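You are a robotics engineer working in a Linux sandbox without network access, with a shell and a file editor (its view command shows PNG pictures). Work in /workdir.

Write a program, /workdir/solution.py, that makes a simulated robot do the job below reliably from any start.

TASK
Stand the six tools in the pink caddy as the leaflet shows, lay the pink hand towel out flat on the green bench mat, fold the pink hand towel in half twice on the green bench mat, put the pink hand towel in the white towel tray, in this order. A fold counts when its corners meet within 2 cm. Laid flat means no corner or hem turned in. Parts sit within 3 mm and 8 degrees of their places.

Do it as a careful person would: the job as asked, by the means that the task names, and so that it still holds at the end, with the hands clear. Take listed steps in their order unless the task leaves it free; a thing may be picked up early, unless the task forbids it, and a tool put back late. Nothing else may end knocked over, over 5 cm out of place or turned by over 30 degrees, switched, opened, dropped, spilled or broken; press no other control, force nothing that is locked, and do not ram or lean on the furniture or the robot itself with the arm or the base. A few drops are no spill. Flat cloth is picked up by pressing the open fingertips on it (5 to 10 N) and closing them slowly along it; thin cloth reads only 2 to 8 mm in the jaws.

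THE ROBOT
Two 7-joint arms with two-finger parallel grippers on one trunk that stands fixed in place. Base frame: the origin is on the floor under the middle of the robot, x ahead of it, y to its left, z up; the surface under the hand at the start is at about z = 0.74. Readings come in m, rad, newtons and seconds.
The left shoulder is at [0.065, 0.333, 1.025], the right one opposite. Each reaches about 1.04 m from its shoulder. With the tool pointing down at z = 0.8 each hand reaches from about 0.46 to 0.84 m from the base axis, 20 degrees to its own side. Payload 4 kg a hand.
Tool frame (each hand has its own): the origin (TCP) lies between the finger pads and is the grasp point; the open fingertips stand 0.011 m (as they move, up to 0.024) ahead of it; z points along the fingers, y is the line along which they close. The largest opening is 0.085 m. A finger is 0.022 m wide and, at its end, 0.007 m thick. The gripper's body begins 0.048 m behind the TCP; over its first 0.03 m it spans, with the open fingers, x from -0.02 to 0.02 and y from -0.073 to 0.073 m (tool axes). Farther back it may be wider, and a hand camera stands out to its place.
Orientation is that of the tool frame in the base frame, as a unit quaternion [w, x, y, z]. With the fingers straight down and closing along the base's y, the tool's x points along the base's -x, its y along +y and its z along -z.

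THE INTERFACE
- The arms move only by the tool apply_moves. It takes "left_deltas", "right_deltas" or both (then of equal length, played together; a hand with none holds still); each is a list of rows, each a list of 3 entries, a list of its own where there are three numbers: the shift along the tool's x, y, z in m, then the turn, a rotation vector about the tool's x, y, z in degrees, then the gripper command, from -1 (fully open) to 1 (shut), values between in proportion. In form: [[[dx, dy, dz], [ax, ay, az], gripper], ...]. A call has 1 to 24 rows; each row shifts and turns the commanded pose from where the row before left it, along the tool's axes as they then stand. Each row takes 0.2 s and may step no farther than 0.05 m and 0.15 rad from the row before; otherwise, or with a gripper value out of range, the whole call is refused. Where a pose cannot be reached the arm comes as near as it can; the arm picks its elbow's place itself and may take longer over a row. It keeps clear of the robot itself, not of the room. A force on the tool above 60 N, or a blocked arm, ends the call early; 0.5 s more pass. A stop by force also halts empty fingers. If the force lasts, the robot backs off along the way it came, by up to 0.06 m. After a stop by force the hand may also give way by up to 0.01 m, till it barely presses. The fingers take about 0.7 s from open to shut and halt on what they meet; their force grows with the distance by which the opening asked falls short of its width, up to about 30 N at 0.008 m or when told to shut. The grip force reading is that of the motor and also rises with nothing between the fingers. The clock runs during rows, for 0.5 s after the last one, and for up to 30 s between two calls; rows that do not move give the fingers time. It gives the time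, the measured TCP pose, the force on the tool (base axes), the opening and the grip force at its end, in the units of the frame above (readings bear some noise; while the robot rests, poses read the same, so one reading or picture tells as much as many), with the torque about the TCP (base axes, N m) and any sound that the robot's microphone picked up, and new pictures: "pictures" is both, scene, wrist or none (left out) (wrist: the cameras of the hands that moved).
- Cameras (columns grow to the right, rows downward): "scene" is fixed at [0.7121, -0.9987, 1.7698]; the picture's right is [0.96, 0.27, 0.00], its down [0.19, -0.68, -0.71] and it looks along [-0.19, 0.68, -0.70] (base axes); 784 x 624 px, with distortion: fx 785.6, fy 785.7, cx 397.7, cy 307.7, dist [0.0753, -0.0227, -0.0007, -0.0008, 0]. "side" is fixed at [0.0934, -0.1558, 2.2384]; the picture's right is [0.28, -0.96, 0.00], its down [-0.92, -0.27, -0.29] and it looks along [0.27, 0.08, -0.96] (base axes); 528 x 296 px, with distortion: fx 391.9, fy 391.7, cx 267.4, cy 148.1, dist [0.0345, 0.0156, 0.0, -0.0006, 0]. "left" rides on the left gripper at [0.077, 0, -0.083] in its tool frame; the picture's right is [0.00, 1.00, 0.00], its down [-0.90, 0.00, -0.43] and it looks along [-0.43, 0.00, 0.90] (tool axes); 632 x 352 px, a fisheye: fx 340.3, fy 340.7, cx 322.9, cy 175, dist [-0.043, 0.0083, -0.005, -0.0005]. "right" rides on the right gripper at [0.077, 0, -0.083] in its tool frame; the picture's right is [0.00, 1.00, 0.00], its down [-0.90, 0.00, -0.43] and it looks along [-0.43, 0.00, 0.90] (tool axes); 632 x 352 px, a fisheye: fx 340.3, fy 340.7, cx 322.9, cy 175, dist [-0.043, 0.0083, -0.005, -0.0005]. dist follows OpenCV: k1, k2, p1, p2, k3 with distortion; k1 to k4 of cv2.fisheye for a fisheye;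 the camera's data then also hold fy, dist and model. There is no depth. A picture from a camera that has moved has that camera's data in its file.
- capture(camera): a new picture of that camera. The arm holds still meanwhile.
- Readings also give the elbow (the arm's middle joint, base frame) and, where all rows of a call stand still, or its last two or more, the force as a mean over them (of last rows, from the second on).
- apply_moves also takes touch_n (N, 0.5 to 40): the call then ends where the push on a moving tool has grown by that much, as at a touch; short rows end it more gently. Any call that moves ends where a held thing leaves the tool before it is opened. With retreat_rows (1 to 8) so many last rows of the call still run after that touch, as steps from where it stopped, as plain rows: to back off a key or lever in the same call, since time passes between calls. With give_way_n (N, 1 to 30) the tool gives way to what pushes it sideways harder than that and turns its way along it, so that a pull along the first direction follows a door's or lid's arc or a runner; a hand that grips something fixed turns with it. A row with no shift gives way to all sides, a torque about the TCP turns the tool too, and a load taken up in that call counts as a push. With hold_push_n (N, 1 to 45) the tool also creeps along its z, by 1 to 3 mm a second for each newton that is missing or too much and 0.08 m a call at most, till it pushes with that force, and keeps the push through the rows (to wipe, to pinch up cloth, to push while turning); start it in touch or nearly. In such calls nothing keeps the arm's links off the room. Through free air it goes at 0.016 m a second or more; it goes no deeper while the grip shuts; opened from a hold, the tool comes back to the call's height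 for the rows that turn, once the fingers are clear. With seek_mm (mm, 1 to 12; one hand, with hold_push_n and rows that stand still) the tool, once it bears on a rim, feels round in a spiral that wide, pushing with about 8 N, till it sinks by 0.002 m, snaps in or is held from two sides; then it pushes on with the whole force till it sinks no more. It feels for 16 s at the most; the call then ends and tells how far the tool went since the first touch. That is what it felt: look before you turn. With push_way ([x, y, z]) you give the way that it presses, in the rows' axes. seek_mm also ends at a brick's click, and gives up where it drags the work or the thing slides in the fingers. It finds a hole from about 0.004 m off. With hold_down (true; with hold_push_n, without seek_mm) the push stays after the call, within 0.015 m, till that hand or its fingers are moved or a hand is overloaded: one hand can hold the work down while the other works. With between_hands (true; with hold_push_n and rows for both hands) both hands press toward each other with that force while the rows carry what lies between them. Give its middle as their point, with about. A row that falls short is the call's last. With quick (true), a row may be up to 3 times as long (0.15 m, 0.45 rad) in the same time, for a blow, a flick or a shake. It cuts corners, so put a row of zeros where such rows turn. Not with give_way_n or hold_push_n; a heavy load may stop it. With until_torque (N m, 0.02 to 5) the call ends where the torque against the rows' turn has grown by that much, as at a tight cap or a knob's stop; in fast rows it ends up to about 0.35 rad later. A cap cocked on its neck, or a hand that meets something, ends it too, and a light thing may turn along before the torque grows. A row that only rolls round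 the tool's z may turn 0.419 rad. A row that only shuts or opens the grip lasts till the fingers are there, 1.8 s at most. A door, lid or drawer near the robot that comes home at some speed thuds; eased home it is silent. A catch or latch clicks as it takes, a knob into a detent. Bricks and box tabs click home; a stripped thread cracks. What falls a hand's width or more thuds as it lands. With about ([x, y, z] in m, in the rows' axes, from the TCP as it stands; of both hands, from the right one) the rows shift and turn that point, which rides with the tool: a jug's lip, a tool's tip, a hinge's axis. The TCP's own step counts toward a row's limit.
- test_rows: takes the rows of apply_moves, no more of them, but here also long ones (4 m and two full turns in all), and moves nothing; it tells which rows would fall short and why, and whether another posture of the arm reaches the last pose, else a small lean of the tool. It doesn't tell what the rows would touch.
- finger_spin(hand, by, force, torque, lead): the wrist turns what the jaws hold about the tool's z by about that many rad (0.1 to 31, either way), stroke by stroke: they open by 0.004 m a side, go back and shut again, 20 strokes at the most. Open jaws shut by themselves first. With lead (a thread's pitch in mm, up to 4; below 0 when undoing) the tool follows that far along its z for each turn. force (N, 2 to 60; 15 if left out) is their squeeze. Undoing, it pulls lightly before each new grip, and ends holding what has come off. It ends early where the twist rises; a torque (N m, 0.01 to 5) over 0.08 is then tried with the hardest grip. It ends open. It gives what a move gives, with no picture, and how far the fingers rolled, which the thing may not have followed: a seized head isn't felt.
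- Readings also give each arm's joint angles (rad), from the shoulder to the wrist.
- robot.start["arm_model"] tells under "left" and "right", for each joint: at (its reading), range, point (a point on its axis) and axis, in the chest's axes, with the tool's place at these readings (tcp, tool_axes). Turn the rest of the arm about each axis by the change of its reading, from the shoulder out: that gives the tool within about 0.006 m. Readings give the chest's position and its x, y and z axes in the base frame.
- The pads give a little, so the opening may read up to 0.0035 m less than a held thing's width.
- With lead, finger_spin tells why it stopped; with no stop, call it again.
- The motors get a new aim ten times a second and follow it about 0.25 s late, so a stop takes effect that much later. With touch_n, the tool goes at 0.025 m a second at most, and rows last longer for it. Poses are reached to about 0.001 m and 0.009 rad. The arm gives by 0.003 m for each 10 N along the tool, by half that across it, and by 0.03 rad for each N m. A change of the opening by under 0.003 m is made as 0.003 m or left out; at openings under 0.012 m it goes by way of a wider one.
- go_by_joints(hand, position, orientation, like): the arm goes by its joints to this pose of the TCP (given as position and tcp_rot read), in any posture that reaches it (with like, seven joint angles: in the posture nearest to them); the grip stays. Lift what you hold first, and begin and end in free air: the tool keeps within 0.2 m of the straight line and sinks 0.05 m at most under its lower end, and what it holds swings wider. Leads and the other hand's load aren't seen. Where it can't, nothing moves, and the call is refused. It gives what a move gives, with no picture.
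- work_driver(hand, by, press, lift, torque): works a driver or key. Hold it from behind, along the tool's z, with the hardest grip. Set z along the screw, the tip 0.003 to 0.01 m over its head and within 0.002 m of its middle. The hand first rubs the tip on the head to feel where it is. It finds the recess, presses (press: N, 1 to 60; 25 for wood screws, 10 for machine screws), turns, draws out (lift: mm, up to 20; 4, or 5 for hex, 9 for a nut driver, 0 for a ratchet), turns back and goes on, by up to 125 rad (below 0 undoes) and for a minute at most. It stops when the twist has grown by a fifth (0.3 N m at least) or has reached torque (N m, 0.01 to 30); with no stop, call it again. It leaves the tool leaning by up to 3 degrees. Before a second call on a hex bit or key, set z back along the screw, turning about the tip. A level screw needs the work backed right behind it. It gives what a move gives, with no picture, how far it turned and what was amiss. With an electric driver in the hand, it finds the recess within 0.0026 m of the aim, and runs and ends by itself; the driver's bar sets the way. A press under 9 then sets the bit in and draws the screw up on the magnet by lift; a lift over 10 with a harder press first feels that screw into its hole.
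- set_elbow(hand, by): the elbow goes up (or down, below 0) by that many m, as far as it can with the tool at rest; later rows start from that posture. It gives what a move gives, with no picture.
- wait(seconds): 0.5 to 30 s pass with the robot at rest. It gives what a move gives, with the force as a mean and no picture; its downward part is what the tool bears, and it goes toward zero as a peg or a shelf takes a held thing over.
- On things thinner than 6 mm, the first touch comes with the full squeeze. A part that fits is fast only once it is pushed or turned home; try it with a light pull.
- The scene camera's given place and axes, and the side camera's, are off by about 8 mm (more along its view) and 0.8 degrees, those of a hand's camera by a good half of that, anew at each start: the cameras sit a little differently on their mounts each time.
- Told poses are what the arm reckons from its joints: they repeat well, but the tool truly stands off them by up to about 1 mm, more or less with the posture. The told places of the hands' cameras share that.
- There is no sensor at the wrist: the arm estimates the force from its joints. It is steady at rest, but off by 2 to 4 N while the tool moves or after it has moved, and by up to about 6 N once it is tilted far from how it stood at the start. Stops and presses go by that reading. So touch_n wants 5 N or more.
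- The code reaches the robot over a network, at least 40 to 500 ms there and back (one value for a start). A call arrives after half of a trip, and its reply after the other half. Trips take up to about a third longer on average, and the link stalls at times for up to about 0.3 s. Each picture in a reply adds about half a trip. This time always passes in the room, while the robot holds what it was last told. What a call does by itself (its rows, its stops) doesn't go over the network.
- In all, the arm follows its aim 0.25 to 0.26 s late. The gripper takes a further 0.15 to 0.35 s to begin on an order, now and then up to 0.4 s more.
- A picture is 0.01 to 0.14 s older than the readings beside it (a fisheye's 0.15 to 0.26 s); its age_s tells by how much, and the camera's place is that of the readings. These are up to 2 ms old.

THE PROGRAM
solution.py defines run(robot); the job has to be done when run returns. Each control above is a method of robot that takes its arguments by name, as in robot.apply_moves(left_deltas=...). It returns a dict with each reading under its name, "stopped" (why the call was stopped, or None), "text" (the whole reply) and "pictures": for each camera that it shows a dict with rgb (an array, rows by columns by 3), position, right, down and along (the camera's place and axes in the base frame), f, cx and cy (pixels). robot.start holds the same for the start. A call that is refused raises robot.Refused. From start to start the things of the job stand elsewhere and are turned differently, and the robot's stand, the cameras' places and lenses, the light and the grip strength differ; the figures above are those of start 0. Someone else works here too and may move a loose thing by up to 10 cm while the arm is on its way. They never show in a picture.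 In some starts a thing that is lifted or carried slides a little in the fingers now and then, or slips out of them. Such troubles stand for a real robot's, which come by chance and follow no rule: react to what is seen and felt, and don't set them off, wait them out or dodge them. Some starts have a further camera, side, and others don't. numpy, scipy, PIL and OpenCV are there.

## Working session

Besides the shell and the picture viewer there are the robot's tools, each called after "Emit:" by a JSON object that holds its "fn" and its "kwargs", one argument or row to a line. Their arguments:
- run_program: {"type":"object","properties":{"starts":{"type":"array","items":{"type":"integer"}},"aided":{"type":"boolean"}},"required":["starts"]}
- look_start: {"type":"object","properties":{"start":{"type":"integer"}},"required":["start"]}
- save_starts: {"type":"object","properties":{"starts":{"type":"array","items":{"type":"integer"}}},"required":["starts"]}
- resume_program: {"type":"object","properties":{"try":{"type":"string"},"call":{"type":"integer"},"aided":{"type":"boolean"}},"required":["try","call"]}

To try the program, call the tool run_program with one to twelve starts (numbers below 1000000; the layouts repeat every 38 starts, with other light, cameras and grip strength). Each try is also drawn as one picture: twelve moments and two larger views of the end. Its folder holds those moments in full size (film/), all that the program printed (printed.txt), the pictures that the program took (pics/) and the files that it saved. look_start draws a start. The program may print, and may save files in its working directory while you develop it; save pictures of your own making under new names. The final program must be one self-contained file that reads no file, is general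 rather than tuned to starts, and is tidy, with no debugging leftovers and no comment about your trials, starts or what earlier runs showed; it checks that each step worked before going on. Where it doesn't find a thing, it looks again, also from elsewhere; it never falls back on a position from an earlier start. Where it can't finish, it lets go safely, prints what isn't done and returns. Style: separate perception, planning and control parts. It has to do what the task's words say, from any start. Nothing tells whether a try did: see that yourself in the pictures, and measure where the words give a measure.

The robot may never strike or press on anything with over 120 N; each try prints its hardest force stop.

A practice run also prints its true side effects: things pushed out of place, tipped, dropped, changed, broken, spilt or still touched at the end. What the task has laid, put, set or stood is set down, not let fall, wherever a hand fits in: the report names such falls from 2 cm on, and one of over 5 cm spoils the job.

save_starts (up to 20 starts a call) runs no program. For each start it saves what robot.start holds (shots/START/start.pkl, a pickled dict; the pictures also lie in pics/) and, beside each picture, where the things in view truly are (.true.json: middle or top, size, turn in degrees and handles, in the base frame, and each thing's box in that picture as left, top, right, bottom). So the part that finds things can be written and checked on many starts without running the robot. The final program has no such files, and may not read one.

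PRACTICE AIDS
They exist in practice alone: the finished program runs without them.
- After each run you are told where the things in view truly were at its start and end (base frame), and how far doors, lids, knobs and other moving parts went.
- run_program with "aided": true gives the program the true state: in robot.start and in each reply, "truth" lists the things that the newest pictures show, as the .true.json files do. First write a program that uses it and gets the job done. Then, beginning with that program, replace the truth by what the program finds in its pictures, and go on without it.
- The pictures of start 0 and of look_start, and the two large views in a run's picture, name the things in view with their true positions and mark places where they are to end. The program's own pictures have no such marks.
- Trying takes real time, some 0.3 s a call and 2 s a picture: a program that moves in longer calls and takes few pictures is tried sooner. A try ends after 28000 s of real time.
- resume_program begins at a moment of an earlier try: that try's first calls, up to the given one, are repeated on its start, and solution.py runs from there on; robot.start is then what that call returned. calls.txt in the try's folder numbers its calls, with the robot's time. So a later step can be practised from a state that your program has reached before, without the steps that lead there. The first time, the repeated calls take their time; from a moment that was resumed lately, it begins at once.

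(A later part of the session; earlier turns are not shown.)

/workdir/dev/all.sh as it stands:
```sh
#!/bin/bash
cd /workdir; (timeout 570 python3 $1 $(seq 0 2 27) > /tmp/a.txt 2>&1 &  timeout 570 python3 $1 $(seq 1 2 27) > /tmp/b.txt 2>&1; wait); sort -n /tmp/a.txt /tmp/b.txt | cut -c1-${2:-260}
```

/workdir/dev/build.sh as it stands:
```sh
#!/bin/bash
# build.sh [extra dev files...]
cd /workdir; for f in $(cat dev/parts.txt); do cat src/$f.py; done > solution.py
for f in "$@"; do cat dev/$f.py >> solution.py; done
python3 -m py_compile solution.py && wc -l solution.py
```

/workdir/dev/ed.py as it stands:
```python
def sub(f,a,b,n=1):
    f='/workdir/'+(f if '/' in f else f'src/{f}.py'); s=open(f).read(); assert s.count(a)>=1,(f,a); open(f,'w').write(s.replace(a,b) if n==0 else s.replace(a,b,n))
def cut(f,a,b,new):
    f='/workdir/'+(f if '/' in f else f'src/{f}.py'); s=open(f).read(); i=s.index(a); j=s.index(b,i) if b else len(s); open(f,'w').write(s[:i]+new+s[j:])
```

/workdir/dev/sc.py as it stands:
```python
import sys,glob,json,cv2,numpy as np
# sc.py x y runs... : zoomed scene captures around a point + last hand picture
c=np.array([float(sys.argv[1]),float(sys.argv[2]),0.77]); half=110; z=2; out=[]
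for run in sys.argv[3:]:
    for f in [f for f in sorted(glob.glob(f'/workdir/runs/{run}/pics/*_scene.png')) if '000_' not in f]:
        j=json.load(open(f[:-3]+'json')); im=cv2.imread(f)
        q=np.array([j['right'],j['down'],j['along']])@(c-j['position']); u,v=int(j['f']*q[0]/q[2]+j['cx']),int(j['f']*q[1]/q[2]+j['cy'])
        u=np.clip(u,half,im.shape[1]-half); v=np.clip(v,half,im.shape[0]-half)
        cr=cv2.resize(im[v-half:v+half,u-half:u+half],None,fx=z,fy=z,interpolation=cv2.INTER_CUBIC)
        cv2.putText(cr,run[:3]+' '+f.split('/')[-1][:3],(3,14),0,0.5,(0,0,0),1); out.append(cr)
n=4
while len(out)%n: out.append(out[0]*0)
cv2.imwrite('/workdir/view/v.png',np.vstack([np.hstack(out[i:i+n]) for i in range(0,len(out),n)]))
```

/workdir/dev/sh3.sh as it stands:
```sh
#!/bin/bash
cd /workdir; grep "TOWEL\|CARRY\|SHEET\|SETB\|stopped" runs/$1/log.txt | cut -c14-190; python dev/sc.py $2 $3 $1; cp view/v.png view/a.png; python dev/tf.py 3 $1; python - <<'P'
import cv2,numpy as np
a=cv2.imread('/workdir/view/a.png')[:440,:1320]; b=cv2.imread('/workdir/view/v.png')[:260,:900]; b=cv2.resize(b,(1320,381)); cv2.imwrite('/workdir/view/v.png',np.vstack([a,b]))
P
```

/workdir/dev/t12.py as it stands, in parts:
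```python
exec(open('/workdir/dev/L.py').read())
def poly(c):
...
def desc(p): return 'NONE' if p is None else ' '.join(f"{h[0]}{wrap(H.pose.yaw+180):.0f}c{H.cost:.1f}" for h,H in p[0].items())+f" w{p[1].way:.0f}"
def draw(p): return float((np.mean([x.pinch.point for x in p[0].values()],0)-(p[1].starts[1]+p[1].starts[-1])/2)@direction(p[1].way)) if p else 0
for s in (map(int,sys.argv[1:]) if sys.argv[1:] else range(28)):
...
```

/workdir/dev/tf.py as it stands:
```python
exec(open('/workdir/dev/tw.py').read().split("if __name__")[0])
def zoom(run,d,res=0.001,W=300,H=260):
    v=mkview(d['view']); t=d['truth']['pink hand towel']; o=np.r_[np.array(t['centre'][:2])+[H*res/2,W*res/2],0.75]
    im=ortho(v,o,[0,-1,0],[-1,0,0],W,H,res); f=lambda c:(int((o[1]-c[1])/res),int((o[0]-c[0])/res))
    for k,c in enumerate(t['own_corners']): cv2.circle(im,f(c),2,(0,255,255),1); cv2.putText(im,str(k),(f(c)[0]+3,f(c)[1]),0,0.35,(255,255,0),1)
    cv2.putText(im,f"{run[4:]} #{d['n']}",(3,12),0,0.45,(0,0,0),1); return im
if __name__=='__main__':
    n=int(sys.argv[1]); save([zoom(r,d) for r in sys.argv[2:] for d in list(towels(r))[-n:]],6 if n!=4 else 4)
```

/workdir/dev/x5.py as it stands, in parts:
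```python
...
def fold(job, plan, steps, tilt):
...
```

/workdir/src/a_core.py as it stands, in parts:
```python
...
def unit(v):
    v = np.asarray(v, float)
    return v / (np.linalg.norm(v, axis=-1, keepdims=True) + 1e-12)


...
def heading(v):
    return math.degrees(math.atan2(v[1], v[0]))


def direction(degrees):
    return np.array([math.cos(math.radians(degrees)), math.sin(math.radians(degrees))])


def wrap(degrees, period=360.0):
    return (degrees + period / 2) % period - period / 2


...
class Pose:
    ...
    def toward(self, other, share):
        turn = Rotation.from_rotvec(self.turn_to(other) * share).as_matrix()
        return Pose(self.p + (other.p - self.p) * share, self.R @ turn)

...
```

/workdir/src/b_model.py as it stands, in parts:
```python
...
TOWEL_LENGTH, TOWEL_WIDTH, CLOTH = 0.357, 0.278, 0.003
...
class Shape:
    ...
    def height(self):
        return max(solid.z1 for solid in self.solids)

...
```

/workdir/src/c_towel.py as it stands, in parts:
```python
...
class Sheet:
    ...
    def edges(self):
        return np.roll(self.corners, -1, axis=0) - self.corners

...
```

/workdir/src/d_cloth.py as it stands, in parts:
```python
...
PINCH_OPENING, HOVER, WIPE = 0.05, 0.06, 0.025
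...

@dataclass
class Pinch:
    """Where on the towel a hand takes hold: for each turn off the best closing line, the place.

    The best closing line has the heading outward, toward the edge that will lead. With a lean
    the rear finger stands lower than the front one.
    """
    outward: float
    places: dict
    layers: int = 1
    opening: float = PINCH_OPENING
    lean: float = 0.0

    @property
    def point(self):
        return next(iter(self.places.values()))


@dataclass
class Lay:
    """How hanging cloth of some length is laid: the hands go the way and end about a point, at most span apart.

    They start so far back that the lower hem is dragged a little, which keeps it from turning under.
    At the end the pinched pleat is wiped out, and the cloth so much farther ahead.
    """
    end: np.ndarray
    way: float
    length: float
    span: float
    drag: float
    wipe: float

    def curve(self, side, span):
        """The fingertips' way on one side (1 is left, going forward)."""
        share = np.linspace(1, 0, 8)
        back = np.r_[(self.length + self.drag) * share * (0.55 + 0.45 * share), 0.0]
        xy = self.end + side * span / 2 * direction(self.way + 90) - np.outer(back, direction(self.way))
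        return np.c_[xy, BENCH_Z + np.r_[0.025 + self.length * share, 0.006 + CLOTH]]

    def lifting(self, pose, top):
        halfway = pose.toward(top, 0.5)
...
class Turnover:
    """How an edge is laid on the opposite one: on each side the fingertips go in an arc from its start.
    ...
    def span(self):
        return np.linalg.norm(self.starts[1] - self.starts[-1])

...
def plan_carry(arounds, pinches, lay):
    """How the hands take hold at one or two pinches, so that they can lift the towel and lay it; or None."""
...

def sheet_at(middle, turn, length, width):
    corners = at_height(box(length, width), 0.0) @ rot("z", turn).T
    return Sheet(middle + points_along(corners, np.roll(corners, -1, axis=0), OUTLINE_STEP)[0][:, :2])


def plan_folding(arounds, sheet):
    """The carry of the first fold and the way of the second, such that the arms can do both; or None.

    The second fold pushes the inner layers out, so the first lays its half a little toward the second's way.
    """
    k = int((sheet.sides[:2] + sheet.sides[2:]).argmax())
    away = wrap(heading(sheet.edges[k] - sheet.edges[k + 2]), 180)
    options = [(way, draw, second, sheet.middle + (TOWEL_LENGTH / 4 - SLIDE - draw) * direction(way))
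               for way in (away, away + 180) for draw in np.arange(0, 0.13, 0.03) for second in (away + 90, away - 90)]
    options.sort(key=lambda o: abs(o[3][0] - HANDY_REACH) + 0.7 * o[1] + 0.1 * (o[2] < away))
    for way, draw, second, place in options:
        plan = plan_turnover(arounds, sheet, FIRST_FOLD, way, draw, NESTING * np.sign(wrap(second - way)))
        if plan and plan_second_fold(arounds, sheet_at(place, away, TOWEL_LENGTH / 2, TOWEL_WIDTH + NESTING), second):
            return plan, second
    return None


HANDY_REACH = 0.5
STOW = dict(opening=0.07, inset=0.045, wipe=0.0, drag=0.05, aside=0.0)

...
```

Emit:
{"fn": "resume_program", "kwargs": {
  "try": "040_start0",
  "call": 78,
  "aided": true
}}

```text
start 0: the program ran to its end; ended at 300 s after 19 calls; force stops 0; side effects: none; picture: runs/042_start0/film.png
truly, at the start (base frame, m): manicure caddy middle [0.533, 0.343, 0.76], turned -109.0 degrees; almond oil bottle middle [0.381, 0.247, 0.784], turned -99.0 degrees; shine block middle [0.368, 0.167, 0.789], turned -99.0 degrees; glass nail file middle [0.375, 0.206, 0.806], turned -99.0 degrees; dusting brush middle [0.293, 0.296, 0.789], turned 137.0 degrees; corrector pen middle [0.39, 0.287, 0.8], turned -99.0 degrees; balm stick middle [0.395, 0.327, 0.781], turned -99.0 degrees; pink hand towel middle [0.462, -0.126, 0.759], its own corners [[0.44, -0.096, 0.743], [0.394, -0.217, 0.743], [0.635, -0.175, 0.743], [0.504, 0.025, 0.745]], 44% lying open; green bench mat top [0.488, -0.07, 0.74], turned -90.0 degrees; towel tray top [0.527, -0.32, 0.744], turned -100.0 degrees; left manicure caddy parts board middle [0.385, 0.267, 0.752], turned -99.0 degrees; white towel tray middle [0.527, -0.32, 0.755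], turned -100.0 degrees
truly, at the end (base frame, m): manicure caddy middle [0.533, 0.343, 0.76], turned -109.0 degrees; almond oil bottle middle [0.381, 0.247, 0.784], turned -99.0 degrees; shine block middle [0.368, 0.167, 0.789], turned -99.0 degrees; glass nail file middle [0.375, 0.206, 0.806], turned -99.0 degrees; dusting brush middle [0.293, 0.296, 0.789], turned 137.0 degrees; corrector pen middle [0.39, 0.287, 0.8], turned -99.0 degrees; balm stick middle [0.395, 0.327, 0.781], turned -99.0 degrees; pink hand towel middle [0.518, -0.086, 0.752], its own corners [[0.598, -0.16, 0.755], [0.605, -0.152, 0.749], [0.603, -0.146, 0.743], [0.599, -0.145, 0.763]], 28% lying open; green bench mat top [0.488, -0.07, 0.74], turned -90.0 degrees; towel tray top [0.527, -0.32, 0.744], turned -100.0 degrees; white towel tray middle [0.527, -0.32, 0.755], turned -100.0 degrees
```

```bash
cd /workdir && for r in 041 042; do dev/sh3.sh ${r}_start0 0.48 -0.05; cp view/v.png view/$r.png; done; python -c "
import cv2,numpy as np
a=[cv2.imread(f'/workdir/view/{r}.png') for r in ('041','042')]
cv2.imwrite('/workdir/view/v.png',np.hstack([x[:,:440] for x in a]))"
```

```text
CARRY right [0.5132 0.0924 0.7632] yaw -0 cost 0.0 way -90.48793255818718 end 0 kind F2
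TOWEL hang [[596, 117, 761], [597, -157, 757], [597, -151, 747], [590, 125, 743]] sides [274, 12, 276, 21] diag [268, 282] open 0.5 top 0.767
TOWEL laid [[594, -126, 800], [599, -157, 755], [598, -151, 746], [585, -72, 789]] sides [55, 11, 91, 56] diag [60, 93] open 0.28 top 0.8
TOWEL look [[592, -160, 756], [600, -157, 750], [598, -151, 743], [595, -145, 761]] sides [10, 9, 19, 16] diag [17, 17] open 0.28 top 0.774
SHEET [[418, -150], [599, -158], [601, -10], [429, -13]] sides [181. 148. 173. 137.] dent 3.7 blunt [6. 5. 3. 3.] area 0.253
CARRY right [0.5432 0.0925 0.7632] yaw -0 cost 0.0 way -90.48793255818718 end 0 kind F2
TOWEL hang [[597, 109, 777], [602, -153, 757], [602, -147, 747], [579, 121, 743]] sides [263, 12, 269, 40] diag [258, 275] open 0.49 top 0.78
TOWEL laid [[597, -119, 810], [603, -152, 756], [603, -146, 747], [579, -73, 775]] sides [64, 11, 82, 61] diag [69, 85] open 0.27 top 0.81
TOWEL look [[598, -160, 755], [605, -152, 749], [603, -146, 743], [599, -145, 763]] sides [12, 9, 20, 17] diag [19, 17] open 0.28 top 0.774
SHEET [[431, -11], [423, -147], [604, -160], [603, -7]] sides [137. 181. 153. 172.] dent 5.6 blunt [4. 4. 8. 3.] area 0.256
```

View /workdir/view/v.png

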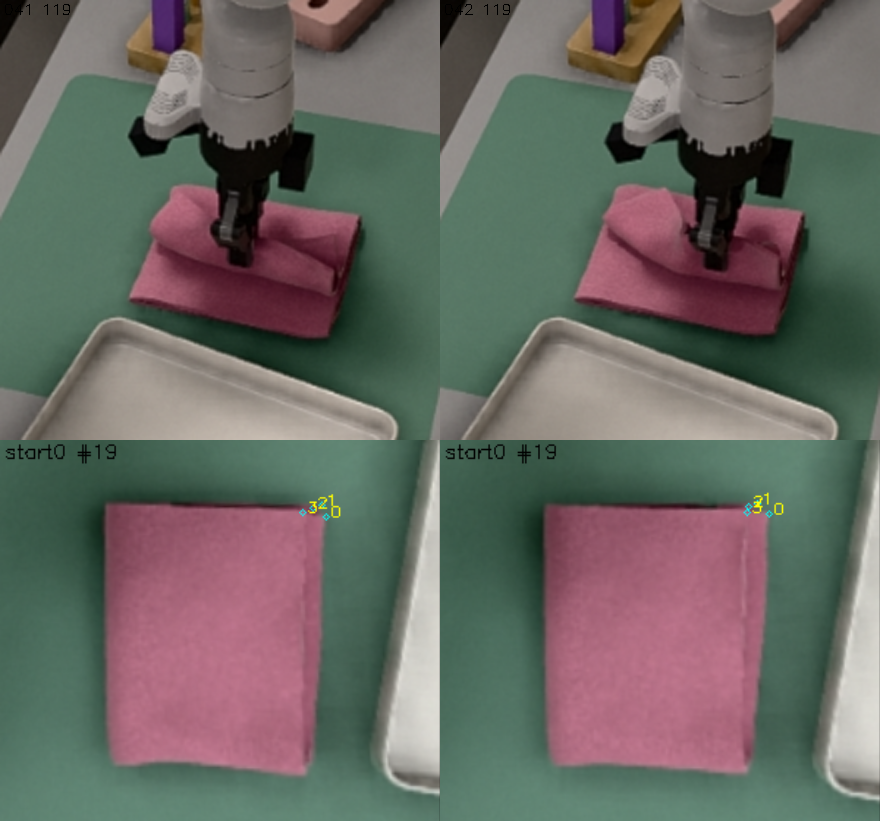

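```bash
cd /workdir && cat > /tmp/e.py <<'P'
import sys; sys.path.insert(0,'/workdir/dev')
from ed import *
sub('d_cloth','''        return np.linalg.norm(self.starts[1] - self.starts[-1])''','''        return np.linalg.norm(self.starts[max(self.starts)] - self.starts[min(self.starts)])''')
cut('d_cloth','@dataclass\nclass Fold','def sheet_at','''@dataclass
class Fold:
    """The measures of a fold: layers taken, the pinches' inset from the sides, the hands' lean and last height."""
    layers: int
    inset: float
    lean: float
    height: float
    short: float = 0.0
    hem: float = 0.02


FIRST_FOLD, SECOND_FOLD = Fold(1, 0.022, 4, 0.026), Fold(2, 0.026, 8, 0.035)
SLIDE, NESTING = 0.02, 0.012


def plan_turnover(arounds, sheet, fold, way, draw=0.0, shift=0.0, sides=(1, -1)):
    """The carry that draws the towel back and turns its rear edge over on the one that faces the way; or None.

    The edge is taken at its left and right (sides 1 and -1) or at its middle (0), and laid down with a shift
    to the left. The rear fingers stand just off the hem, so that it rides up between the jaws.
    """
    right_front, left_front, left_back, right_back = np.roll(sheet.corners, -sheet.toward(way), axis=0)
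    ahead, left = unit(right_front + left_front - left_back - right_back), unit(left_back - right_back)
    outward = (left_back - right_back) / 2 - fold.inset * left
    points = {side: (left_back + right_back) / 2 + side * outward + fold.hem * ahead for side in sides}
    length = min((left_front - left_back) @ ahead, (right_front - right_back) @ ahead)
    travel = (length - 2 * fold.hem - PINCH_OPENING / 2 - SLIDE - fold.short) * ahead + shift * left
    lay = Turnover({side: point - draw * ahead for side, point in points.items()}, travel, heading(ahead), fold.height)
    return plan_carry(arounds, [Pinch(lay.way, {0: point}, fold.layers, lean=fold.lean) for point in points.values()], lay)


SIDES = [(1, -1), (0,)]


def plan_second_fold(arounds, sheet, way, choices=None):
    plans = (plan_turnover(arounds, sheet, SECOND_FOLD, way, draw, sides=sides)
             for sides in choices or SIDES for draw in (0.0, 0.04))
    return next(filter(None, plans), None)


''')
cut('d_cloth','def plan_folding','HANDY_REACH =','''def plan_folding(arounds, sheet):
    """The carry of the first fold and the way of the second, such that the arms can do both; or None.

    The second fold pushes the inner layers out, so the first lays its half a little toward the second's way.
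    """
    k = int((sheet.sides[:2] + sheet.sides[2:]).argmax())
    away = wrap(heading(sheet.edges[k] - sheet.edges[k + 2]), 180)
    options = [(way, draw, sheet.middle + (TOWEL_LENGTH / 4 - SLIDE - draw) * direction(way))
               for way in (away, away + 180) for draw in np.arange(0, 0.13, 0.03)]
    options.sort(key=lambda option: abs(option[2][0] - HANDY_REACH) + 1.2 * option[1])
    for second, (way, draw, place) in itertools.product((away + 90, away - 90), options):
        plan = plan_turnover(arounds, sheet, FIRST_FOLD, way, draw, NESTING * np.sign(wrap(second - way)))
        strip = sheet_at(place, away, TOWEL_LENGTH / 2, TOWEL_WIDTH + NESTING)
        if plan and plan_second_fold(arounds, strip, second, [(0,)]):
            return plan, second
    return None


''')
sub('dev/t12.py',"(p[1].starts[1]+p[1].starts[-1])/2","np.mean(list(p[1].starts.values()),0)")
P
python /tmp/e.py; dev/build.sh hooks skip film; dev/all.sh dev/t12.py
```

```text
2367 solution.py
0 [ 0.49 -0.07] l90c0.0 r90c0.0 w0 d0.00 x0.54 | r-180c0.0 w90 d0.00 | r0c0.0 w-100 2s
1 [ 0.64 -0.12] l90c0.0 r90c0.0 w-0 d0.03 x0.66 | r180c0.0 w90 d0.00 | r0c0.0 w-110 2s
2 [ 0.64 -0.02] l90c0.0 r90c0.0 w-0 d0.03 x0.66 | r180c0.0 w90 d0.00 | r-180c0.0 w-94 2s
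3 [ 0.64 -0.12] l90c0.0 r90c0.0 w-0 d0.03 x0.66 | r180c0.0 w90 d0.00 | r0c0.0 w-115 2s
4 [0.54 0.03] l90c0.0 r90c0.0 w0 d0.00 x0.59 | r180c0.0 w90 d0.00 | r0c0.0 w-98 6s
5 [ 0.69 -0.07] l90c0.0 r90c0.0 w-0 d0.09 x0.65 | r180c0.0 w90 d0.00 | r-180c0.0 w-91 2s
6 [ 0.64 -0.12] l90c0.0 r90c0.0 w-0 d0.03 x0.66 | r180c0.0 w90 d0.00 | r-180c0.0 w-91 2s
7 [0.64 0.08] l90c0.0 r90c0.0 w0 d0.03 x0.66 | r180c0.0 w90 d0.00 | r0c0.6 w-98 2s
8 [ 0.54 -0.02] r-90c0.0 l-90c0.0 w180 d0.00 x0.45 | r-2c0.6 l180c0.0 w90 d0.00 | r-180c0.0 w-68 2s
9 [0.64 0.08] l90c0.0 r90c0.0 w0 d0.03 x0.66 | r180c0.0 w90 d0.00 | r0c0.6 w-91 2s
10 [ 0.54 -0.02] r-90c0.0 l-90c0.0 w180 d0.00 x0.45 | r-2c0.6 l180c0.0 w90 d0.00 | r-180c0.0 w-80 2s
11 [ 0.59 -0.07] l87c0.0 r87c0.0 w-3 d0.00 x0.64 | r177c0.0 w87 d0.00 | r-3c0.0 w-113 3s
12 [0.54 0.18] r-91c0.6 l-90c0.0 w-180 d0.00 x0.45 | r-2c0.6 l-180c0.0 w90 d0.00 | r0c0.0 w-83 1s
13 [ 0.59 -0.07] l87c0.0 r87c0.0 w-3 d0.09 x0.55 | r177c0.0 w87 d0.00 | r177c0.0 w-62 5s
14 [ 0.54 -0.02] r-90c0.0 l-90c0.0 w180 d0.00 x0.45 | r-2c0.6 l-180c0.0 w90 d0.00 | r-180c0.0 w-78 2s
15 [ 0.69 -0.07] l90c0.0 r90c0.0 w0 d0.09 x0.65 | r-180c0.0 w90 d0.00 | r-180c0.0 w-67 2s
16 [0.59 0.03] r-91c0.6 l-90c0.0 w-180 d0.00 x0.50 | l176c1.2 r180c0.0 w90 d0.00 | r-180c0.0 w-78 1s
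17 [ 0.64 -0.02] l90c0.0 r90c0.0 w-0 d0.03 x0.66 | r180c0.0 w90 d0.00 | r0c0.0 w-103 2s
18 [ 0.64 -0.07] l93c0.0 r93c0.0 w3 d0.03 x0.66 | r-177c0.0 w93 d0.00 | r-177c0.0 w-62 2s
19 [ 0.59 -0.07] r-90c0.0 l-89c0.6 w180 d0.00 x0.50 | r-180c0.0 w90 d0.00 | r0c0.0 w-117 2s
20 [ 0.44 -0.12] l-91c0.6 r-92c1.2 w-0 d0.00 x0.49 | l-4c1.2 r178c0.6 w90 d0.00 | r-180c0.0 w-62 1s
21 [0.59 0.03] r-91c0.6 l-90c0.0 w-180 d0.00 x0.50 | l176c1.2 r180c0.0 w90 d0.00 | r0c0.0 w-115 1s
22 [ 0.64 -0.07] l87c0.0 r87c0.0 w-3 d0.06 x0.63 | r177c0.0 w87 d0.00 | r-3c0.0 w-115 3s
23 [0.49 0.13] l91c0.6 r90c0.0 w-0 d0.00 x0.54 | r176c1.2 l180c0.0 w90 d0.00 | r-180c0.0 w-76 2s
24 [ 0.54 -0.12] r-90c0.0 l-90c0.0 w180 d0.03 x0.48 | r0c0.0 w-90 d0.00 | r180c0.0 w276 15s
25 [ 0.54 -0.02] r-90c0.0 l-90c0.0 w180 d0.00 x0.45 | r-2c0.6 l180c0.0 w90 d0.00 | r0c0.0 w-112 2s
26 [ 0.49 -0.07] l93c0.0 r93c0.0 w3 d0.03 x0.51 | r-177c0.0 w93 d0.04 | r3c0.0 w-118 3s
27 [0.49 0.03] l91c0.6 r90c0.0 w-0 d0.00 x0.54 | r180c0.0 w90 d0.00 | r0c0.0 w-104 2s
```

```bash
cd /workdir && cat > dev/var.py <<'P'

SIDES[:] = [(0,)]
P
dev/build.sh hooks skip film var
```

```text
2369 solution.py
```

Emit:
{"fn": "run_program", "kwargs": {
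  "starts": [1,4,5,7,12,13,20,22,24,26,27,8],
  "aided": true
}}

```text
start 1: the program ran to its end; ended at 355 s after 111 calls; force stops 0; side effects: none; picture: runs/043_start1/film.png
truly, at the start (base frame, m): manicure caddy middle [0.704, 0.212, 0.76], turned -62.0 degrees; almond oil bottle middle [0.503, 0.072, 0.78], turned 151.0 degrees; shine block middle [0.565, 0.293, 0.785], turned -59.0 degrees; glass nail file middle [0.508, 0.148, 0.806], turned -90.0 degrees; dusting brush middle [0.449, 0.173, 0.789], turned 29.0 degrees; corrector pen middle [0.509, 0.23, 0.8], turned -90.0 degrees; balm stick middle [0.508, 0.27, 0.781], turned -90.0 degrees; pink hand towel middle [0.581, -0.135, 0.756], its own corners [[0.567, -0.107, 0.743], [0.521, -0.209, 0.743], [0.729, -0.183, 0.743], [0.679, 0.009, 0.745]], 47% lying open; green bench mat top [0.638, -0.12, 0.74], turned -90.0 degrees; towel tray top [0.624, -0.375, 0.744], turned -110.0 degrees; left manicure caddy parts board middle [0.508, 0.21, 0.752], turned -90.0 degrees; white towel tray middle [0.624, -0.375, 0.755], turned -110.0 degrees
truly, at the end (base frame, m): manicure caddy middle [0.704, 0.212, 0.76], turned -62.0 degrees; almond oil bottle middle [0.503, 0.072, 0.78], turned 151.0 degrees; shine block middle [0.565, 0.293, 0.785], turned -59.0 degrees; glass nail file middle [0.508, 0.148, 0.806], turned -90.0 degrees; dusting brush middle [0.449, 0.173, 0.789], turned 29.0 degrees; corrector pen middle [0.509, 0.23, 0.8], turned -90.0 degrees; balm stick middle [0.508, 0.27, 0.781], turned -90.0 degrees; pink hand towel middle [0.618, -0.366, 0.758], its own corners [[0.728, -0.334, 0.754], [0.724, -0.355, 0.759], [0.697, -0.333, 0.766], [0.719, -0.336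, 0.748]], 26% lying open; green bench mat top [0.638, -0.12, 0.74], turned -90.0 degrees; towel tray top [0.622, -0.379, 0.744], turned -109.0 degrees; white towel tray middle [0.622, -0.379, 0.755], turned -109.0 degrees

start 4: the program ran to its end; ended at 344 s after 115 calls; force stops 0; side effects: none; picture: runs/043_start4/film.png
truly, at the start (base frame, m): manicure caddy middle [0.609, 0.422, 0.76], turned 173.0 degrees; almond oil bottle middle [0.35, 0.253, 0.78], turned -128.0 degrees; shine block middle [0.427, 0.246, 0.789], turned -87.0 degrees; glass nail file middle [0.425, 0.286, 0.806], turned -87.0 degrees; dusting brush middle [0.417, 0.451, 0.793], turned -87.0 degrees; corrector pen middle [0.422, 0.368, 0.8], turned -87.0 degrees; balm stick middle [0.419, 0.408, 0.781], turned -87.0 degrees; pink hand towel middle [0.513, -0.022, 0.759], its own corners [[0.512, 0.018, 0.743], [0.422, -0.074, 0.743], [0.625, -0.108, 0.743], [0.646, 0.084, 0.744]], 40% lying open; green bench mat top [0.538, 0.03, 0.74], turned -90.0 degrees; towel tray top [0.492, -0.213, 0.744], turned -98.0 degrees; left manicure caddy parts board middle [0.422, 0.348, 0.752], turned -87.0 degrees; white towel tray middle [0.492, -0.213, 0.755], turned -98.0 degrees
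truly, at the end (base frame, m): manicure caddy middle [0.609, 0.422, 0.76], turned 173.0 degrees; almond oil bottle middle [0.35, 0.253, 0.78], turned -128.0 degrees; shine block middle [0.427, 0.246, 0.789], turned -87.0 degrees; glass nail file middle [0.425, 0.286, 0.806], turned -87.0 degrees; dusting brush middle [0.417, 0.451, 0.793], turned -87.0 degrees; corrector pen middle [0.422, 0.368, 0.8], turned -87.0 degrees; balm stick middle [0.419, 0.408, 0.781], turned -87.0 degrees; pink hand towel middle [0.491, -0.203, 0.759], its own corners [[0.592, -0.154, 0.751], [0.59, -0.152, 0.759], [0.56, -0.16, 0.767], [0.578, -0.157, 0.747]], 25% lying open; green bench mat top [0.538, 0.03, 0.74], turned -90.0 degrees; towel tray top [0.492, -0.217, 0.744], turned -98.0 degrees; white towel tray middle [0.492, -0.217, 0.755], turned -98.0 degrees

start 5: the program ran to its end; ended at 310 s after 111 calls; force stops 0; side effects: none; picture: runs/043_start5/film.png
truly, at the start (base frame, m): manicure caddy middle [0.732, 0.298, 0.76], turned 70.0 degrees; almond oil bottle middle [0.576, 0.391, 0.78], turned -121.0 degrees; shine block middle [0.502, 0.172, 0.785], turned -177.0 degrees; glass nail file middle [0.571, 0.16, 0.806], turned -92.0 degrees; dusting brush middle [0.578, 0.325, 0.793], turned -92.0 degrees; corrector pen middle [0.576, 0.242, 0.8], turned -92.0 degrees; balm stick middle [0.576, 0.282, 0.781], turned -92.0 degrees; pink hand towel middle [0.614, -0.074, 0.759], its own corners [[0.59, -0.046, 0.743], [0.582, -0.171, 0.743], [0.776, -0.061, 0.743], [0.604, 0.065, 0.765]], 38% lying open; green bench mat top [0.688, -0.07, 0.74], turned -90.0 degrees; towel tray top [0.65, -0.36, 0.744], turned -91.0 degrees; left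 manicure caddy parts board middle [0.574, 0.222, 0.752], turned -92.0 degrees
truly, at the end (base frame, m): manicure caddy middle [0.732, 0.298, 0.76], turned 70.0 degrees; almond oil bottle middle [0.576, 0.391, 0.78], turned -121.0 degrees; shine block middle [0.502, 0.172, 0.785], turned -177.0 degrees; glass nail file middle [0.571, 0.16, 0.806], turned -92.0 degrees; dusting brush middle [0.578, 0.325, 0.793], turned -92.0 degrees; corrector pen middle [0.576, 0.242, 0.8], turned -92.0 degrees; balm stick middle [0.576, 0.282, 0.781], turned -92.0 degrees; pink hand towel middle [0.645, -0.342, 0.759], its own corners [[0.738, -0.282, 0.75], [0.743, -0.286, 0.756], [0.711, -0.287, 0.766], [0.726, -0.287, 0.747]], 24% lying open; green bench mat top [0.688, -0.07, 0.74], turned -90.0 degrees; towel tray top [0.65, -0.36, 0.744], turned -91.0 degrees; white towel tray middle [0.65, -0.36, 0.755], turned -91.0 degrees

start 7: the program ran to its end; ended at 345 s after 115 calls; force stops 0; side effects: none; picture: runs/043_start7/film.png
truly, at the start (base frame, m): manicure caddy middle [0.675, 0.449, 0.76], turned -104.0 degrees; almond oil bottle middle [0.449, 0.415, 0.78], turned -90.0 degrees; shine block middle [0.452, 0.342, 0.785], turned 103.0 degrees; glass nail file middle [0.508, 0.348, 0.806], turned -90.0 degrees; dusting brush middle [0.56, 0.452, 0.789], turned 18.0 degrees; corrector pen middle [0.509, 0.43, 0.8], turned -90.0 degrees; balm stick middle [0.508, 0.47, 0.781], turned -90.0 degrees; pink hand towel middle [0.617, 0.053, 0.758], its own corners [[0.597, 0.086, 0.743], [0.569, -0.037, 0.743], [0.775, 0.042, 0.743], [0.624, 0.177, 0.746]], 36% lying open; green bench mat top [0.638, 0.08, 0.74], turned -90.0 degrees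; towel tray top [0.659, -0.255, 0.744], turned -98.0 degrees; left manicure caddy parts board middle [0.508, 0.41, 0.752], turned -90.0 degrees
truly, at the end (base frame, m): manicure caddy middle [0.675, 0.449, 0.76], turned -104.0 degrees; almond oil bottle middle [0.449, 0.415, 0.78], turned -90.0 degrees; shine block middle [0.452, 0.342, 0.785], turned 103.0 degrees; glass nail file middle [0.508, 0.348, 0.806], turned -90.0 degrees; dusting brush middle [0.56, 0.452, 0.789], turned 18.0 degrees; corrector pen middle [0.509, 0.43, 0.8], turned -90.0 degrees; balm stick middle [0.508, 0.47, 0.781], turned -90.0 degrees; pink hand towel middle [0.659, -0.231, 0.759], its own corners [[0.753, -0.182, 0.753], [0.759, -0.188, 0.754], [0.738, -0.195, 0.766], [0.748, -0.186, 0.747]], 24% lying open; green bench mat top [0.638, 0.08, 0.74], turned -90.0 degrees; towel tray top [0.659, -0.255, 0.744], turned -98.0 degrees; white towel tray middle [0.659, -0.255, 0.755], turned -98.0 degrees

start 12: the program ran to its end; ended at 346 s after 119 calls; force stops 0; side effects: none; picture: runs/043_start12/film.png
truly, at the start (base frame, m): manicure caddy middle [0.592, 0.485, 0.76], turned -60.0 degrees; almond oil bottle middle [0.356, 0.526, 0.78], turned 89.0 degrees; shine block middle [0.432, 0.415, 0.789], turned -88.0 degrees; glass nail file middle [0.43, 0.455, 0.806], turned -88.0 degrees; dusting brush middle [0.352, 0.409, 0.789], turned 175.0 degrees; corrector pen middle [0.429, 0.537, 0.8], turned -88.0 degrees; balm stick middle [0.426, 0.577, 0.781], turned -88.0 degrees; pink hand towel middle [0.574, 0.147, 0.759], its own corners [[0.567, 0.175, 0.743], [0.518, 0.071, 0.743], [0.723, 0.109, 0.743], [0.606, 0.261, 0.751]], 34%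 lying open; green bench mat top [0.538, 0.18, 0.74], turned -90.0 degrees; towel tray top [0.509, -0.12, 0.744], turned -83.0 degrees; left manicure caddy parts board middle [0.428, 0.517, 0.752], turned -88.0 degrees; white towel tray middle [0.509, -0.12, 0.755], turned -83.0 degrees
truly, at the end (base frame, m): manicure caddy middle [0.592, 0.485, 0.76], turned -60.0 degrees; almond oil bottle middle [0.356, 0.526, 0.78], turned 89.0 degrees; shine block middle [0.432, 0.415, 0.789], turned -88.0 degrees; glass nail file middle [0.43, 0.455, 0.806], turned -88.0 degrees; dusting brush middle [0.352, 0.409, 0.789], turned 175.0 degrees; corrector pen middle [0.429, 0.537, 0.8], turned -88.0 degrees; balm stick middle [0.426, 0.577, 0.781], turned -88.0 degrees; pink hand towel middle [0.511, -0.109, 0.759], its own corners [[0.426, -0.051, 0.747], [0.434, -0.057, 0.765], [0.425, -0.049, 0.758], [0.426, -0.046, 0.753]], 25% lying open; green bench mat top [0.538, 0.18, 0.74], turned -90.0 degrees; towel tray top [0.509, -0.12, 0.744], turned -83.0 degrees; white towel tray middle [0.509, -0.12, 0.755], turned -83.0 degrees

start 13: the program ran to its end; ended at 329 s after 111 calls; force stops 0; side effects: none; picture: runs/043_start13/film.png
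truly, at the start (base frame, m): manicure caddy middle [0.659, 0.189, 0.76], turned 129.0 degrees; almond oil bottle middle [0.443, 0.216, 0.784], turned -102.0 degrees; shine block middle [0.493, 0.396, 0.785], turned 103.0 degrees; glass nail file middle [0.434, 0.176, 0.806], turned -102.0 degrees; dusting brush middle [0.424, 0.398, 0.789], turned -122.0 degrees; corrector pen middle [0.453, 0.256, 0.8], turned -102.0 degrees; balm stick middle [0.459, 0.296, 0.781], turned -102.0 degrees; pink hand towel middle [0.537, -0.06, 0.758], its own corners [[0.514, -0.027, 0.743], [0.475, -0.144, 0.743], [0.679, -0.074, 0.744], [0.604, 0.096, 0.744]], 40% lying open; green bench mat top [0.588, -0.07, 0.74], turned -90.0 degrees; towel tray top [0.573, -0.33, 0.744], turned -62.0 degrees; left manicure caddy parts board middle [0.447, 0.237, 0.752], turned -102.0 degrees; white towel tray middle [0.573, -0.33, 0.755], turned -62.0 degrees
truly, at the end (base frame, m): manicure caddy middle [0.659, 0.189, 0.76], turned 129.0 degrees; almond oil bottle middle [0.443, 0.216, 0.784], turned -102.0 degrees; shine block middle [0.493, 0.396, 0.785], turned 103.0 degrees; glass nail file middle [0.434, 0.176, 0.806], turned -102.0 degrees; dusting brush middle [0.424, 0.398, 0.789], turned -122.0 degrees; corrector pen middle [0.453, 0.256, 0.8], turned -102.0 degrees; balm stick middle [0.459, 0.296, 0.781], turned -102.0 degrees; pink hand towel middle [0.565, -0.322, 0.759], its own corners [[0.619, -0.232, 0.753], [0.613, -0.229, 0.758], [0.613, -0.243, 0.765], [0.619, -0.232, 0.747]], 24% lying open; green bench mat top [0.588, -0.07, 0.74], turned -90.0 degrees; towel tray top [0.574, -0.331, 0.744], turned -63.0 degrees; white towel tray middle [0.574, -0.331, 0.755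], turned -63.0 degrees

start 20: the program ran to its end; ended at 306 s after 113 calls; force stops 0; side effects: none; picture: runs/043_start20/film.png
truly, at the start (base frame, m): manicure caddy middle [0.5, 0.222, 0.76], turned 86.0 degrees; almond oil bottle middle [0.308, 0.189, 0.784], turned -90.0 degrees; shine block middle [0.248, 0.203, 0.785], turned 133.0 degrees; glass nail file middle [0.308, 0.148, 0.806], turned -90.0 degrees; dusting brush middle [0.368, 0.261, 0.789], turned -24.0 degrees; corrector pen middle [0.309, 0.23, 0.8], turned -90.0 degrees; balm stick middle [0.308, 0.27, 0.781], turned -90.0 degrees; pink hand towel middle [0.37, -0.181, 0.758], its own corners [[0.367, -0.139, 0.743], [0.286, -0.239, 0.743], [0.471, -0.261, 0.755], [0.497, -0.067, 0.744]], 40% lying open; green bench mat top [0.438, -0.12, 0.74], turned -90.0 degrees; towel tray top [0.415, -0.416, 0.744], turned -62.0 degrees; manicure caddy leaflet middle [0.788, -0.12, 0.873], turned -72.0 degrees; left manicure caddy parts board middle [0.308, 0.21, 0.752], turned -90.0 degrees; white towel tray middle [0.415, -0.416, 0.755], turned -62.0 degrees
truly, at the end (base frame, m): manicure caddy middle [0.5, 0.222, 0.76], turned 86.0 degrees; almond oil bottle middle [0.308, 0.189, 0.784], turned -90.0 degrees; shine block middle [0.248, 0.203, 0.785], turned 133.0 degrees; glass nail file middle [0.308, 0.148, 0.806], turned -90.0 degrees; dusting brush middle [0.368, 0.261, 0.789], turned -24.0 degrees; corrector pen middle [0.309, 0.23, 0.8], turned -90.0 degrees; balm stick middle [0.308, 0.27, 0.781], turned -90.0 degrees; pink hand towel middle [0.408, -0.388, 0.763], its own corners [[0.401, -0.324, 0.765], [0.414, -0.357, 0.762], [0.441, -0.327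, 0.784], [0.446, -0.287, 0.776]], 22% lying open; green bench mat top [0.438, -0.12, 0.74], turned -90.0 degrees; towel tray top [0.415, -0.418, 0.744], turned -62.0 degrees; white towel tray middle [0.415, -0.418, 0.755], turned -62.0 degrees

start 22: the program ran to its end; ended at 278 s after 90 calls; force stops 0; side effects: none; picture: runs/043_start22/film.png
truly, at the start (base frame, m): manicure caddy middle [0.675, 0.201, 0.76], turned 79.0 degrees; almond oil bottle middle [0.566, 0.322, 0.78], turned 136.0 degrees; shine block middle [0.45, 0.283, 0.785], turned 49.0 degrees; glass nail file middle [0.508, 0.198, 0.806], turned -90.0 degrees; dusting brush middle [0.438, 0.422, 0.789], turned 30.0 degrees; corrector pen middle [0.509, 0.28, 0.8], turned -90.0 degrees; balm stick middle [0.508, 0.32, 0.781], turned -90.0 degrees; pink hand towel middle [0.567, -0.069, 0.758], its own corners [[0.546, -0.049, 0.743], [0.545, -0.164, 0.744], [0.738, -0.074, 0.743], [0.601, 0.087, 0.745]], 43% lying open; green bench mat top [0.638, -0.07, 0.74], turned -90.0 degrees; towel tray top [0.595, -0.395, 0.744], turned -115.0 degrees; left manicure caddy parts board middle [0.508, 0.26, 0.752], turned -90.0 degrees; white towel tray middle [0.595, -0.395, 0.755], turned -115.0 degrees
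truly, at the end (base frame, m): manicure caddy middle [0.675, 0.201, 0.76], turned 79.0 degrees; almond oil bottle middle [0.566, 0.322, 0.78], turned 136.0 degrees; shine block middle [0.45, 0.283, 0.785], turned 49.0 degrees; glass nail file middle [0.508, 0.198, 0.806], turned -90.0 degrees; dusting brush middle [0.438, 0.422, 0.789], turned 30.0 degrees; corrector pen middle [0.509, 0.28, 0.8], turned -90.0 degrees; balm stick middle [0.508, 0.32, 0.781], turned -90.0 degrees; pink hand towel middle [0.6, -0.38, 0.76], its own corners [[0.687, -0.344, 0.766], [0.638, -0.365, 0.758], [0.683, -0.359, 0.79], [0.699, -0.351, 0.751]], 23% lying open; green bench mat top [0.638, -0.07, 0.74], turned -90.0 degrees; towel tray top [0.595, -0.395, 0.744], turned -115.0 degrees; white towel tray middle [0.595, -0.395, 0.755], turned -115.0 degrees

start 24: the program crashed; ended at 321 s after 97 calls; force stops 0; side effects: none; picture: runs/043_start24/film.png
truly, at the start (base frame, m): manicure caddy middle [0.573, 0.343, 0.76], turned 90.0 degrees; almond oil bottle middle [0.352, 0.248, 0.78], turned 87.0 degrees; shine block middle [0.413, 0.123, 0.789], turned -94.0 degrees; glass nail file middle [0.416, 0.163, 0.806], turned -94.0 degrees; dusting brush middle [0.466, 0.127, 0.789], turned -142.0 degrees; corrector pen middle [0.423, 0.245, 0.8], turned -94.0 degrees; balm stick middle [0.424, 0.285, 0.781], turned -94.0 degrees; pink hand towel middle [0.46, -0.14, 0.759], its own corners [[0.454, -0.104, 0.743], [0.386, -0.21, 0.743], [0.575, -0.218, 0.759], [0.589, -0.026, 0.744]], 40% lying open; green bench mat top [0.538, -0.12, 0.74], turned -90.0 degrees; towel tray top [0.507, -0.337, 0.744], turned -84.0 degrees; left manicure caddy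 parts board middle [0.42, 0.225, 0.752], turned -94.0 degrees; white towel tray middle [0.507, -0.337, 0.755], turned -84.0 degrees; manicure caddy leaflet middle [0.875, -0.037, 0.873], turned -74.0 degrees
truly, at the end (base frame, m): manicure caddy middle [0.573, 0.343, 0.76], turned 90.0 degrees; almond oil bottle middle [0.352, 0.248, 0.78], turned 87.0 degrees; shine block middle [0.413, 0.123, 0.789], turned -94.0 degrees; glass nail file middle [0.416, 0.163, 0.806], turned -94.0 degrees; dusting brush middle [0.466, 0.127, 0.789], turned -142.0 degrees; corrector pen middle [0.423, 0.245, 0.8], turned -94.0 degrees; balm stick middle [0.424, 0.285, 0.781], turned -94.0 degrees; pink hand towel middle [0.458, -0.074, 0.746], its own corners [[0.398, 0.072, 0.745], [0.389, -0.205, 0.743], [0.362, -0.216, 0.747], [0.358, 0.055, 0.744]], 56% lying open; green bench mat top [0.538, -0.12, 0.74], turned -90.0 degrees; towel tray top [0.507, -0.337, 0.744], turned -84.0 degrees; white towel tray middle [0.507, -0.337, 0.755], turned -84.0 degrees
Traceback (most recent call last):
  File "solution.py", line 2254, in run
    TowelJob(bench).run()
    ~~~~~~~~~~~~~~~~~~~^^
  File "solution.py", line 2242, in run
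    self.turn_over(*plan_second_fold(self.arounds(), sheet, second))
    ~~~~~~~~~~~~~~^^^^^^^^^^^^^^^^^^^^^^^^^^^^^^^^^^^^^^^^^^^^^^^^^^
TypeError: <run_path>._wrap.<locals>.g() argument after * must be an iterable, not NoneType

start 26: the program ran to its end; ended at 326 s after 113 calls; force stops 0; side effects: none; picture: runs/043_start26/film.png
truly, at the start (base frame, m): manicure caddy middle [0.549, 0.162, 0.76], turned 170.0 degrees; almond oil bottle middle [0.372, 0.308, 0.78], turned 107.0 degrees; shine block middle [0.379, 0.231, 0.785], turned 175.0 degrees; glass nail file middle [0.331, 0.159, 0.806], turned -85.0 degrees; dusting brush middle [0.316, 0.323, 0.793], turned -85.0 degrees; corrector pen middle [0.325, 0.241, 0.8], turned -85.0 degrees; balm stick middle [0.32, 0.281, 0.781], turned -85.0 degrees; pink hand towel middle [0.463, -0.076, 0.757], its own corners [[0.451, -0.045, 0.743], [0.399, -0.153, 0.744], [0.603, -0.122, 0.743], [0.562, 0.069, 0.745]], 45% lying open; green bench mat top [0.488, -0.07, 0.74], turned -90.0 degrees; towel tray top [0.474, -0.334, 0.744], turned -118.0 degrees; left manicure caddy parts board middle [0.325, 0.221, 0.752], turned -85.0 degrees; white towel tray middle [0.474, -0.334, 0.755], turned -118.0 degrees; manicure caddy leaflet middle [0.831, -0.06, 0.873], turned -91.0 degrees
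truly, at the end (base frame, m): manicure caddy middle [0.549, 0.162, 0.76], turned 170.0 degrees; almond oil bottle middle [0.372, 0.308, 0.78], turned 107.0 degrees; shine block middle [0.379, 0.231, 0.785], turned 175.0 degrees; glass nail file middle [0.293, 0.155, 0.806], turned -95.0 degrees; dusting brush middle [0.31, 0.319, 0.793], turned -95.0 degrees; corrector pen middle [0.304, 0.236, 0.8], turned -95.0 degrees; balm stick middle [0.306, 0.276, 0.781], turned -95.0 degrees; pink hand towel middle [0.479, -0.323, 0.759], its own corners [[0.586, -0.312, 0.752], [0.583, -0.304, 0.758], [0.569, -0.313, 0.769], [0.582, -0.312, 0.747]], 24% lying open; green bench mat top [0.488, -0.07, 0.74], turned -90.0 degrees; towel tray top [0.474, -0.334, 0.744], turned -118.0 degrees; white towel tray middle [0.474, -0.334, 0.755], turned -118.0 degrees

start 27: the program ran to its end; ended at 327 s after 111 calls; force stops 0; side effects: none; picture: runs/043_start27/film.png
truly, at the start (base frame, m): manicure caddy middle [0.549, 0.468, 0.76], turned -19.0 degrees; almond oil bottle middle [0.299, 0.432, 0.78], turned -148.0 degrees; shine block middle [0.423, 0.326, 0.785], turned 30.0 degrees; glass nail file middle [0.363, 0.299, 0.806], turned -88.0 degrees; dusting brush middle [0.359, 0.464, 0.793], turned -88.0 degrees; corrector pen middle [0.362, 0.381, 0.8], turned -88.0 degrees; balm stick middle [0.36, 0.421, 0.781], turned -88.0 degrees; pink hand towel middle [0.485, 0.031, 0.757], its own corners [[0.473, 0.061, 0.743], [0.416, -0.041, 0.743], [0.622, -0.021, 0.743], [0.576, 0.17, 0.745]], 42% lying open; green bench mat top [0.488, 0.03, 0.74], turned -90.0 degrees; towel tray top [0.48, -0.206, 0.744], turned -104.0 degrees;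 left manicure caddy parts board middle [0.362, 0.361, 0.752], turned -88.0 degrees; white towel tray middle [0.48, -0.206, 0.755], turned -104.0 degrees
truly, at the end (base frame, m): manicure caddy middle [0.549, 0.468, 0.76], turned -19.0 degrees; almond oil bottle middle [0.299, 0.432, 0.78], turned -148.0 degrees; shine block middle [0.423, 0.326, 0.785], turned 30.0 degrees; glass nail file middle [0.363, 0.299, 0.806], turned -88.0 degrees; dusting brush middle [0.359, 0.464, 0.793], turned -88.0 degrees; corrector pen middle [0.362, 0.381, 0.8], turned -88.0 degrees; balm stick middle [0.36, 0.421, 0.781], turned -88.0 degrees; pink hand towel middle [0.485, -0.191, 0.758], its own corners [[0.588, -0.149, 0.753], [0.589, -0.151, 0.759], [0.565, -0.158, 0.766], [0.581, -0.154, 0.747]], 25% lying open; green bench mat top [0.488, 0.03, 0.74], turned -90.0 degrees; towel tray top [0.48, -0.206, 0.744], turned -104.0 degrees; white towel tray middle [0.48, -0.206, 0.755], turned -104.0 degrees

start 8: the program ran to its end; ended at 362 s after 139 calls; force stops 0; side effects: none; picture: runs/043_start8/film.png
truly, at the start (base frame, m): manicure caddy middle [0.575, 0.276, 0.76], turned 84.0 degrees; almond oil bottle middle [0.408, 0.289, 0.784], turned -90.0 degrees; shine block middle [0.355, 0.313, 0.785], turned 0.0 degrees; glass nail file middle [0.408, 0.248, 0.806], turned -90.0 degrees; dusting brush middle [0.467, 0.341, 0.789], turned -90.0 degrees; corrector pen middle [0.409, 0.33, 0.8], turned -90.0 degrees; balm stick middle [0.408, 0.37, 0.781], turned -90.0 degrees; pink hand towel middle [0.475, -0.088, 0.76], its own corners [[0.477, -0.051, 0.743], [0.402, -0.155, 0.743], [0.6, -0.199, 0.743], [0.529, 0.027, 0.757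]], 38% lying open; green bench mat top [0.538, -0.02, 0.74], turned -90.0 degrees; towel tray top [0.532, -0.347, 0.744], turned -68.0 degrees; left manicure caddy parts board middle [0.408, 0.31, 0.752], turned -90.0 degrees; white towel tray middle [0.532, -0.347, 0.755], turned -68.0 degrees
truly, at the end (base frame, m): manicure caddy middle [0.575, 0.276, 0.76], turned 84.0 degrees; almond oil bottle middle [0.408, 0.289, 0.784], turned -90.0 degrees; shine block middle [0.355, 0.313, 0.785], turned 0.0 degrees; glass nail file middle [0.408, 0.248, 0.806], turned -90.0 degrees; dusting brush middle [0.467, 0.341, 0.789], turned -90.0 degrees; corrector pen middle [0.409, 0.33, 0.8], turned -90.0 degrees; balm stick middle [0.408, 0.37, 0.781], turned -90.0 degrees; pink hand towel middle [0.525, -0.325, 0.76], its own corners [[0.423, -0.281, 0.769], [0.449, -0.301, 0.766], [0.427, -0.297, 0.762], [0.431, -0.292, 0.758]], 25% lying open; green bench mat top [0.538, -0.02, 0.74], turned -90.0 degrees; towel tray top [0.532, -0.347, 0.744], turned -68.0 degrees; white towel tray middle [0.532, -0.347, 0.755], turned -68.0 degrees
```

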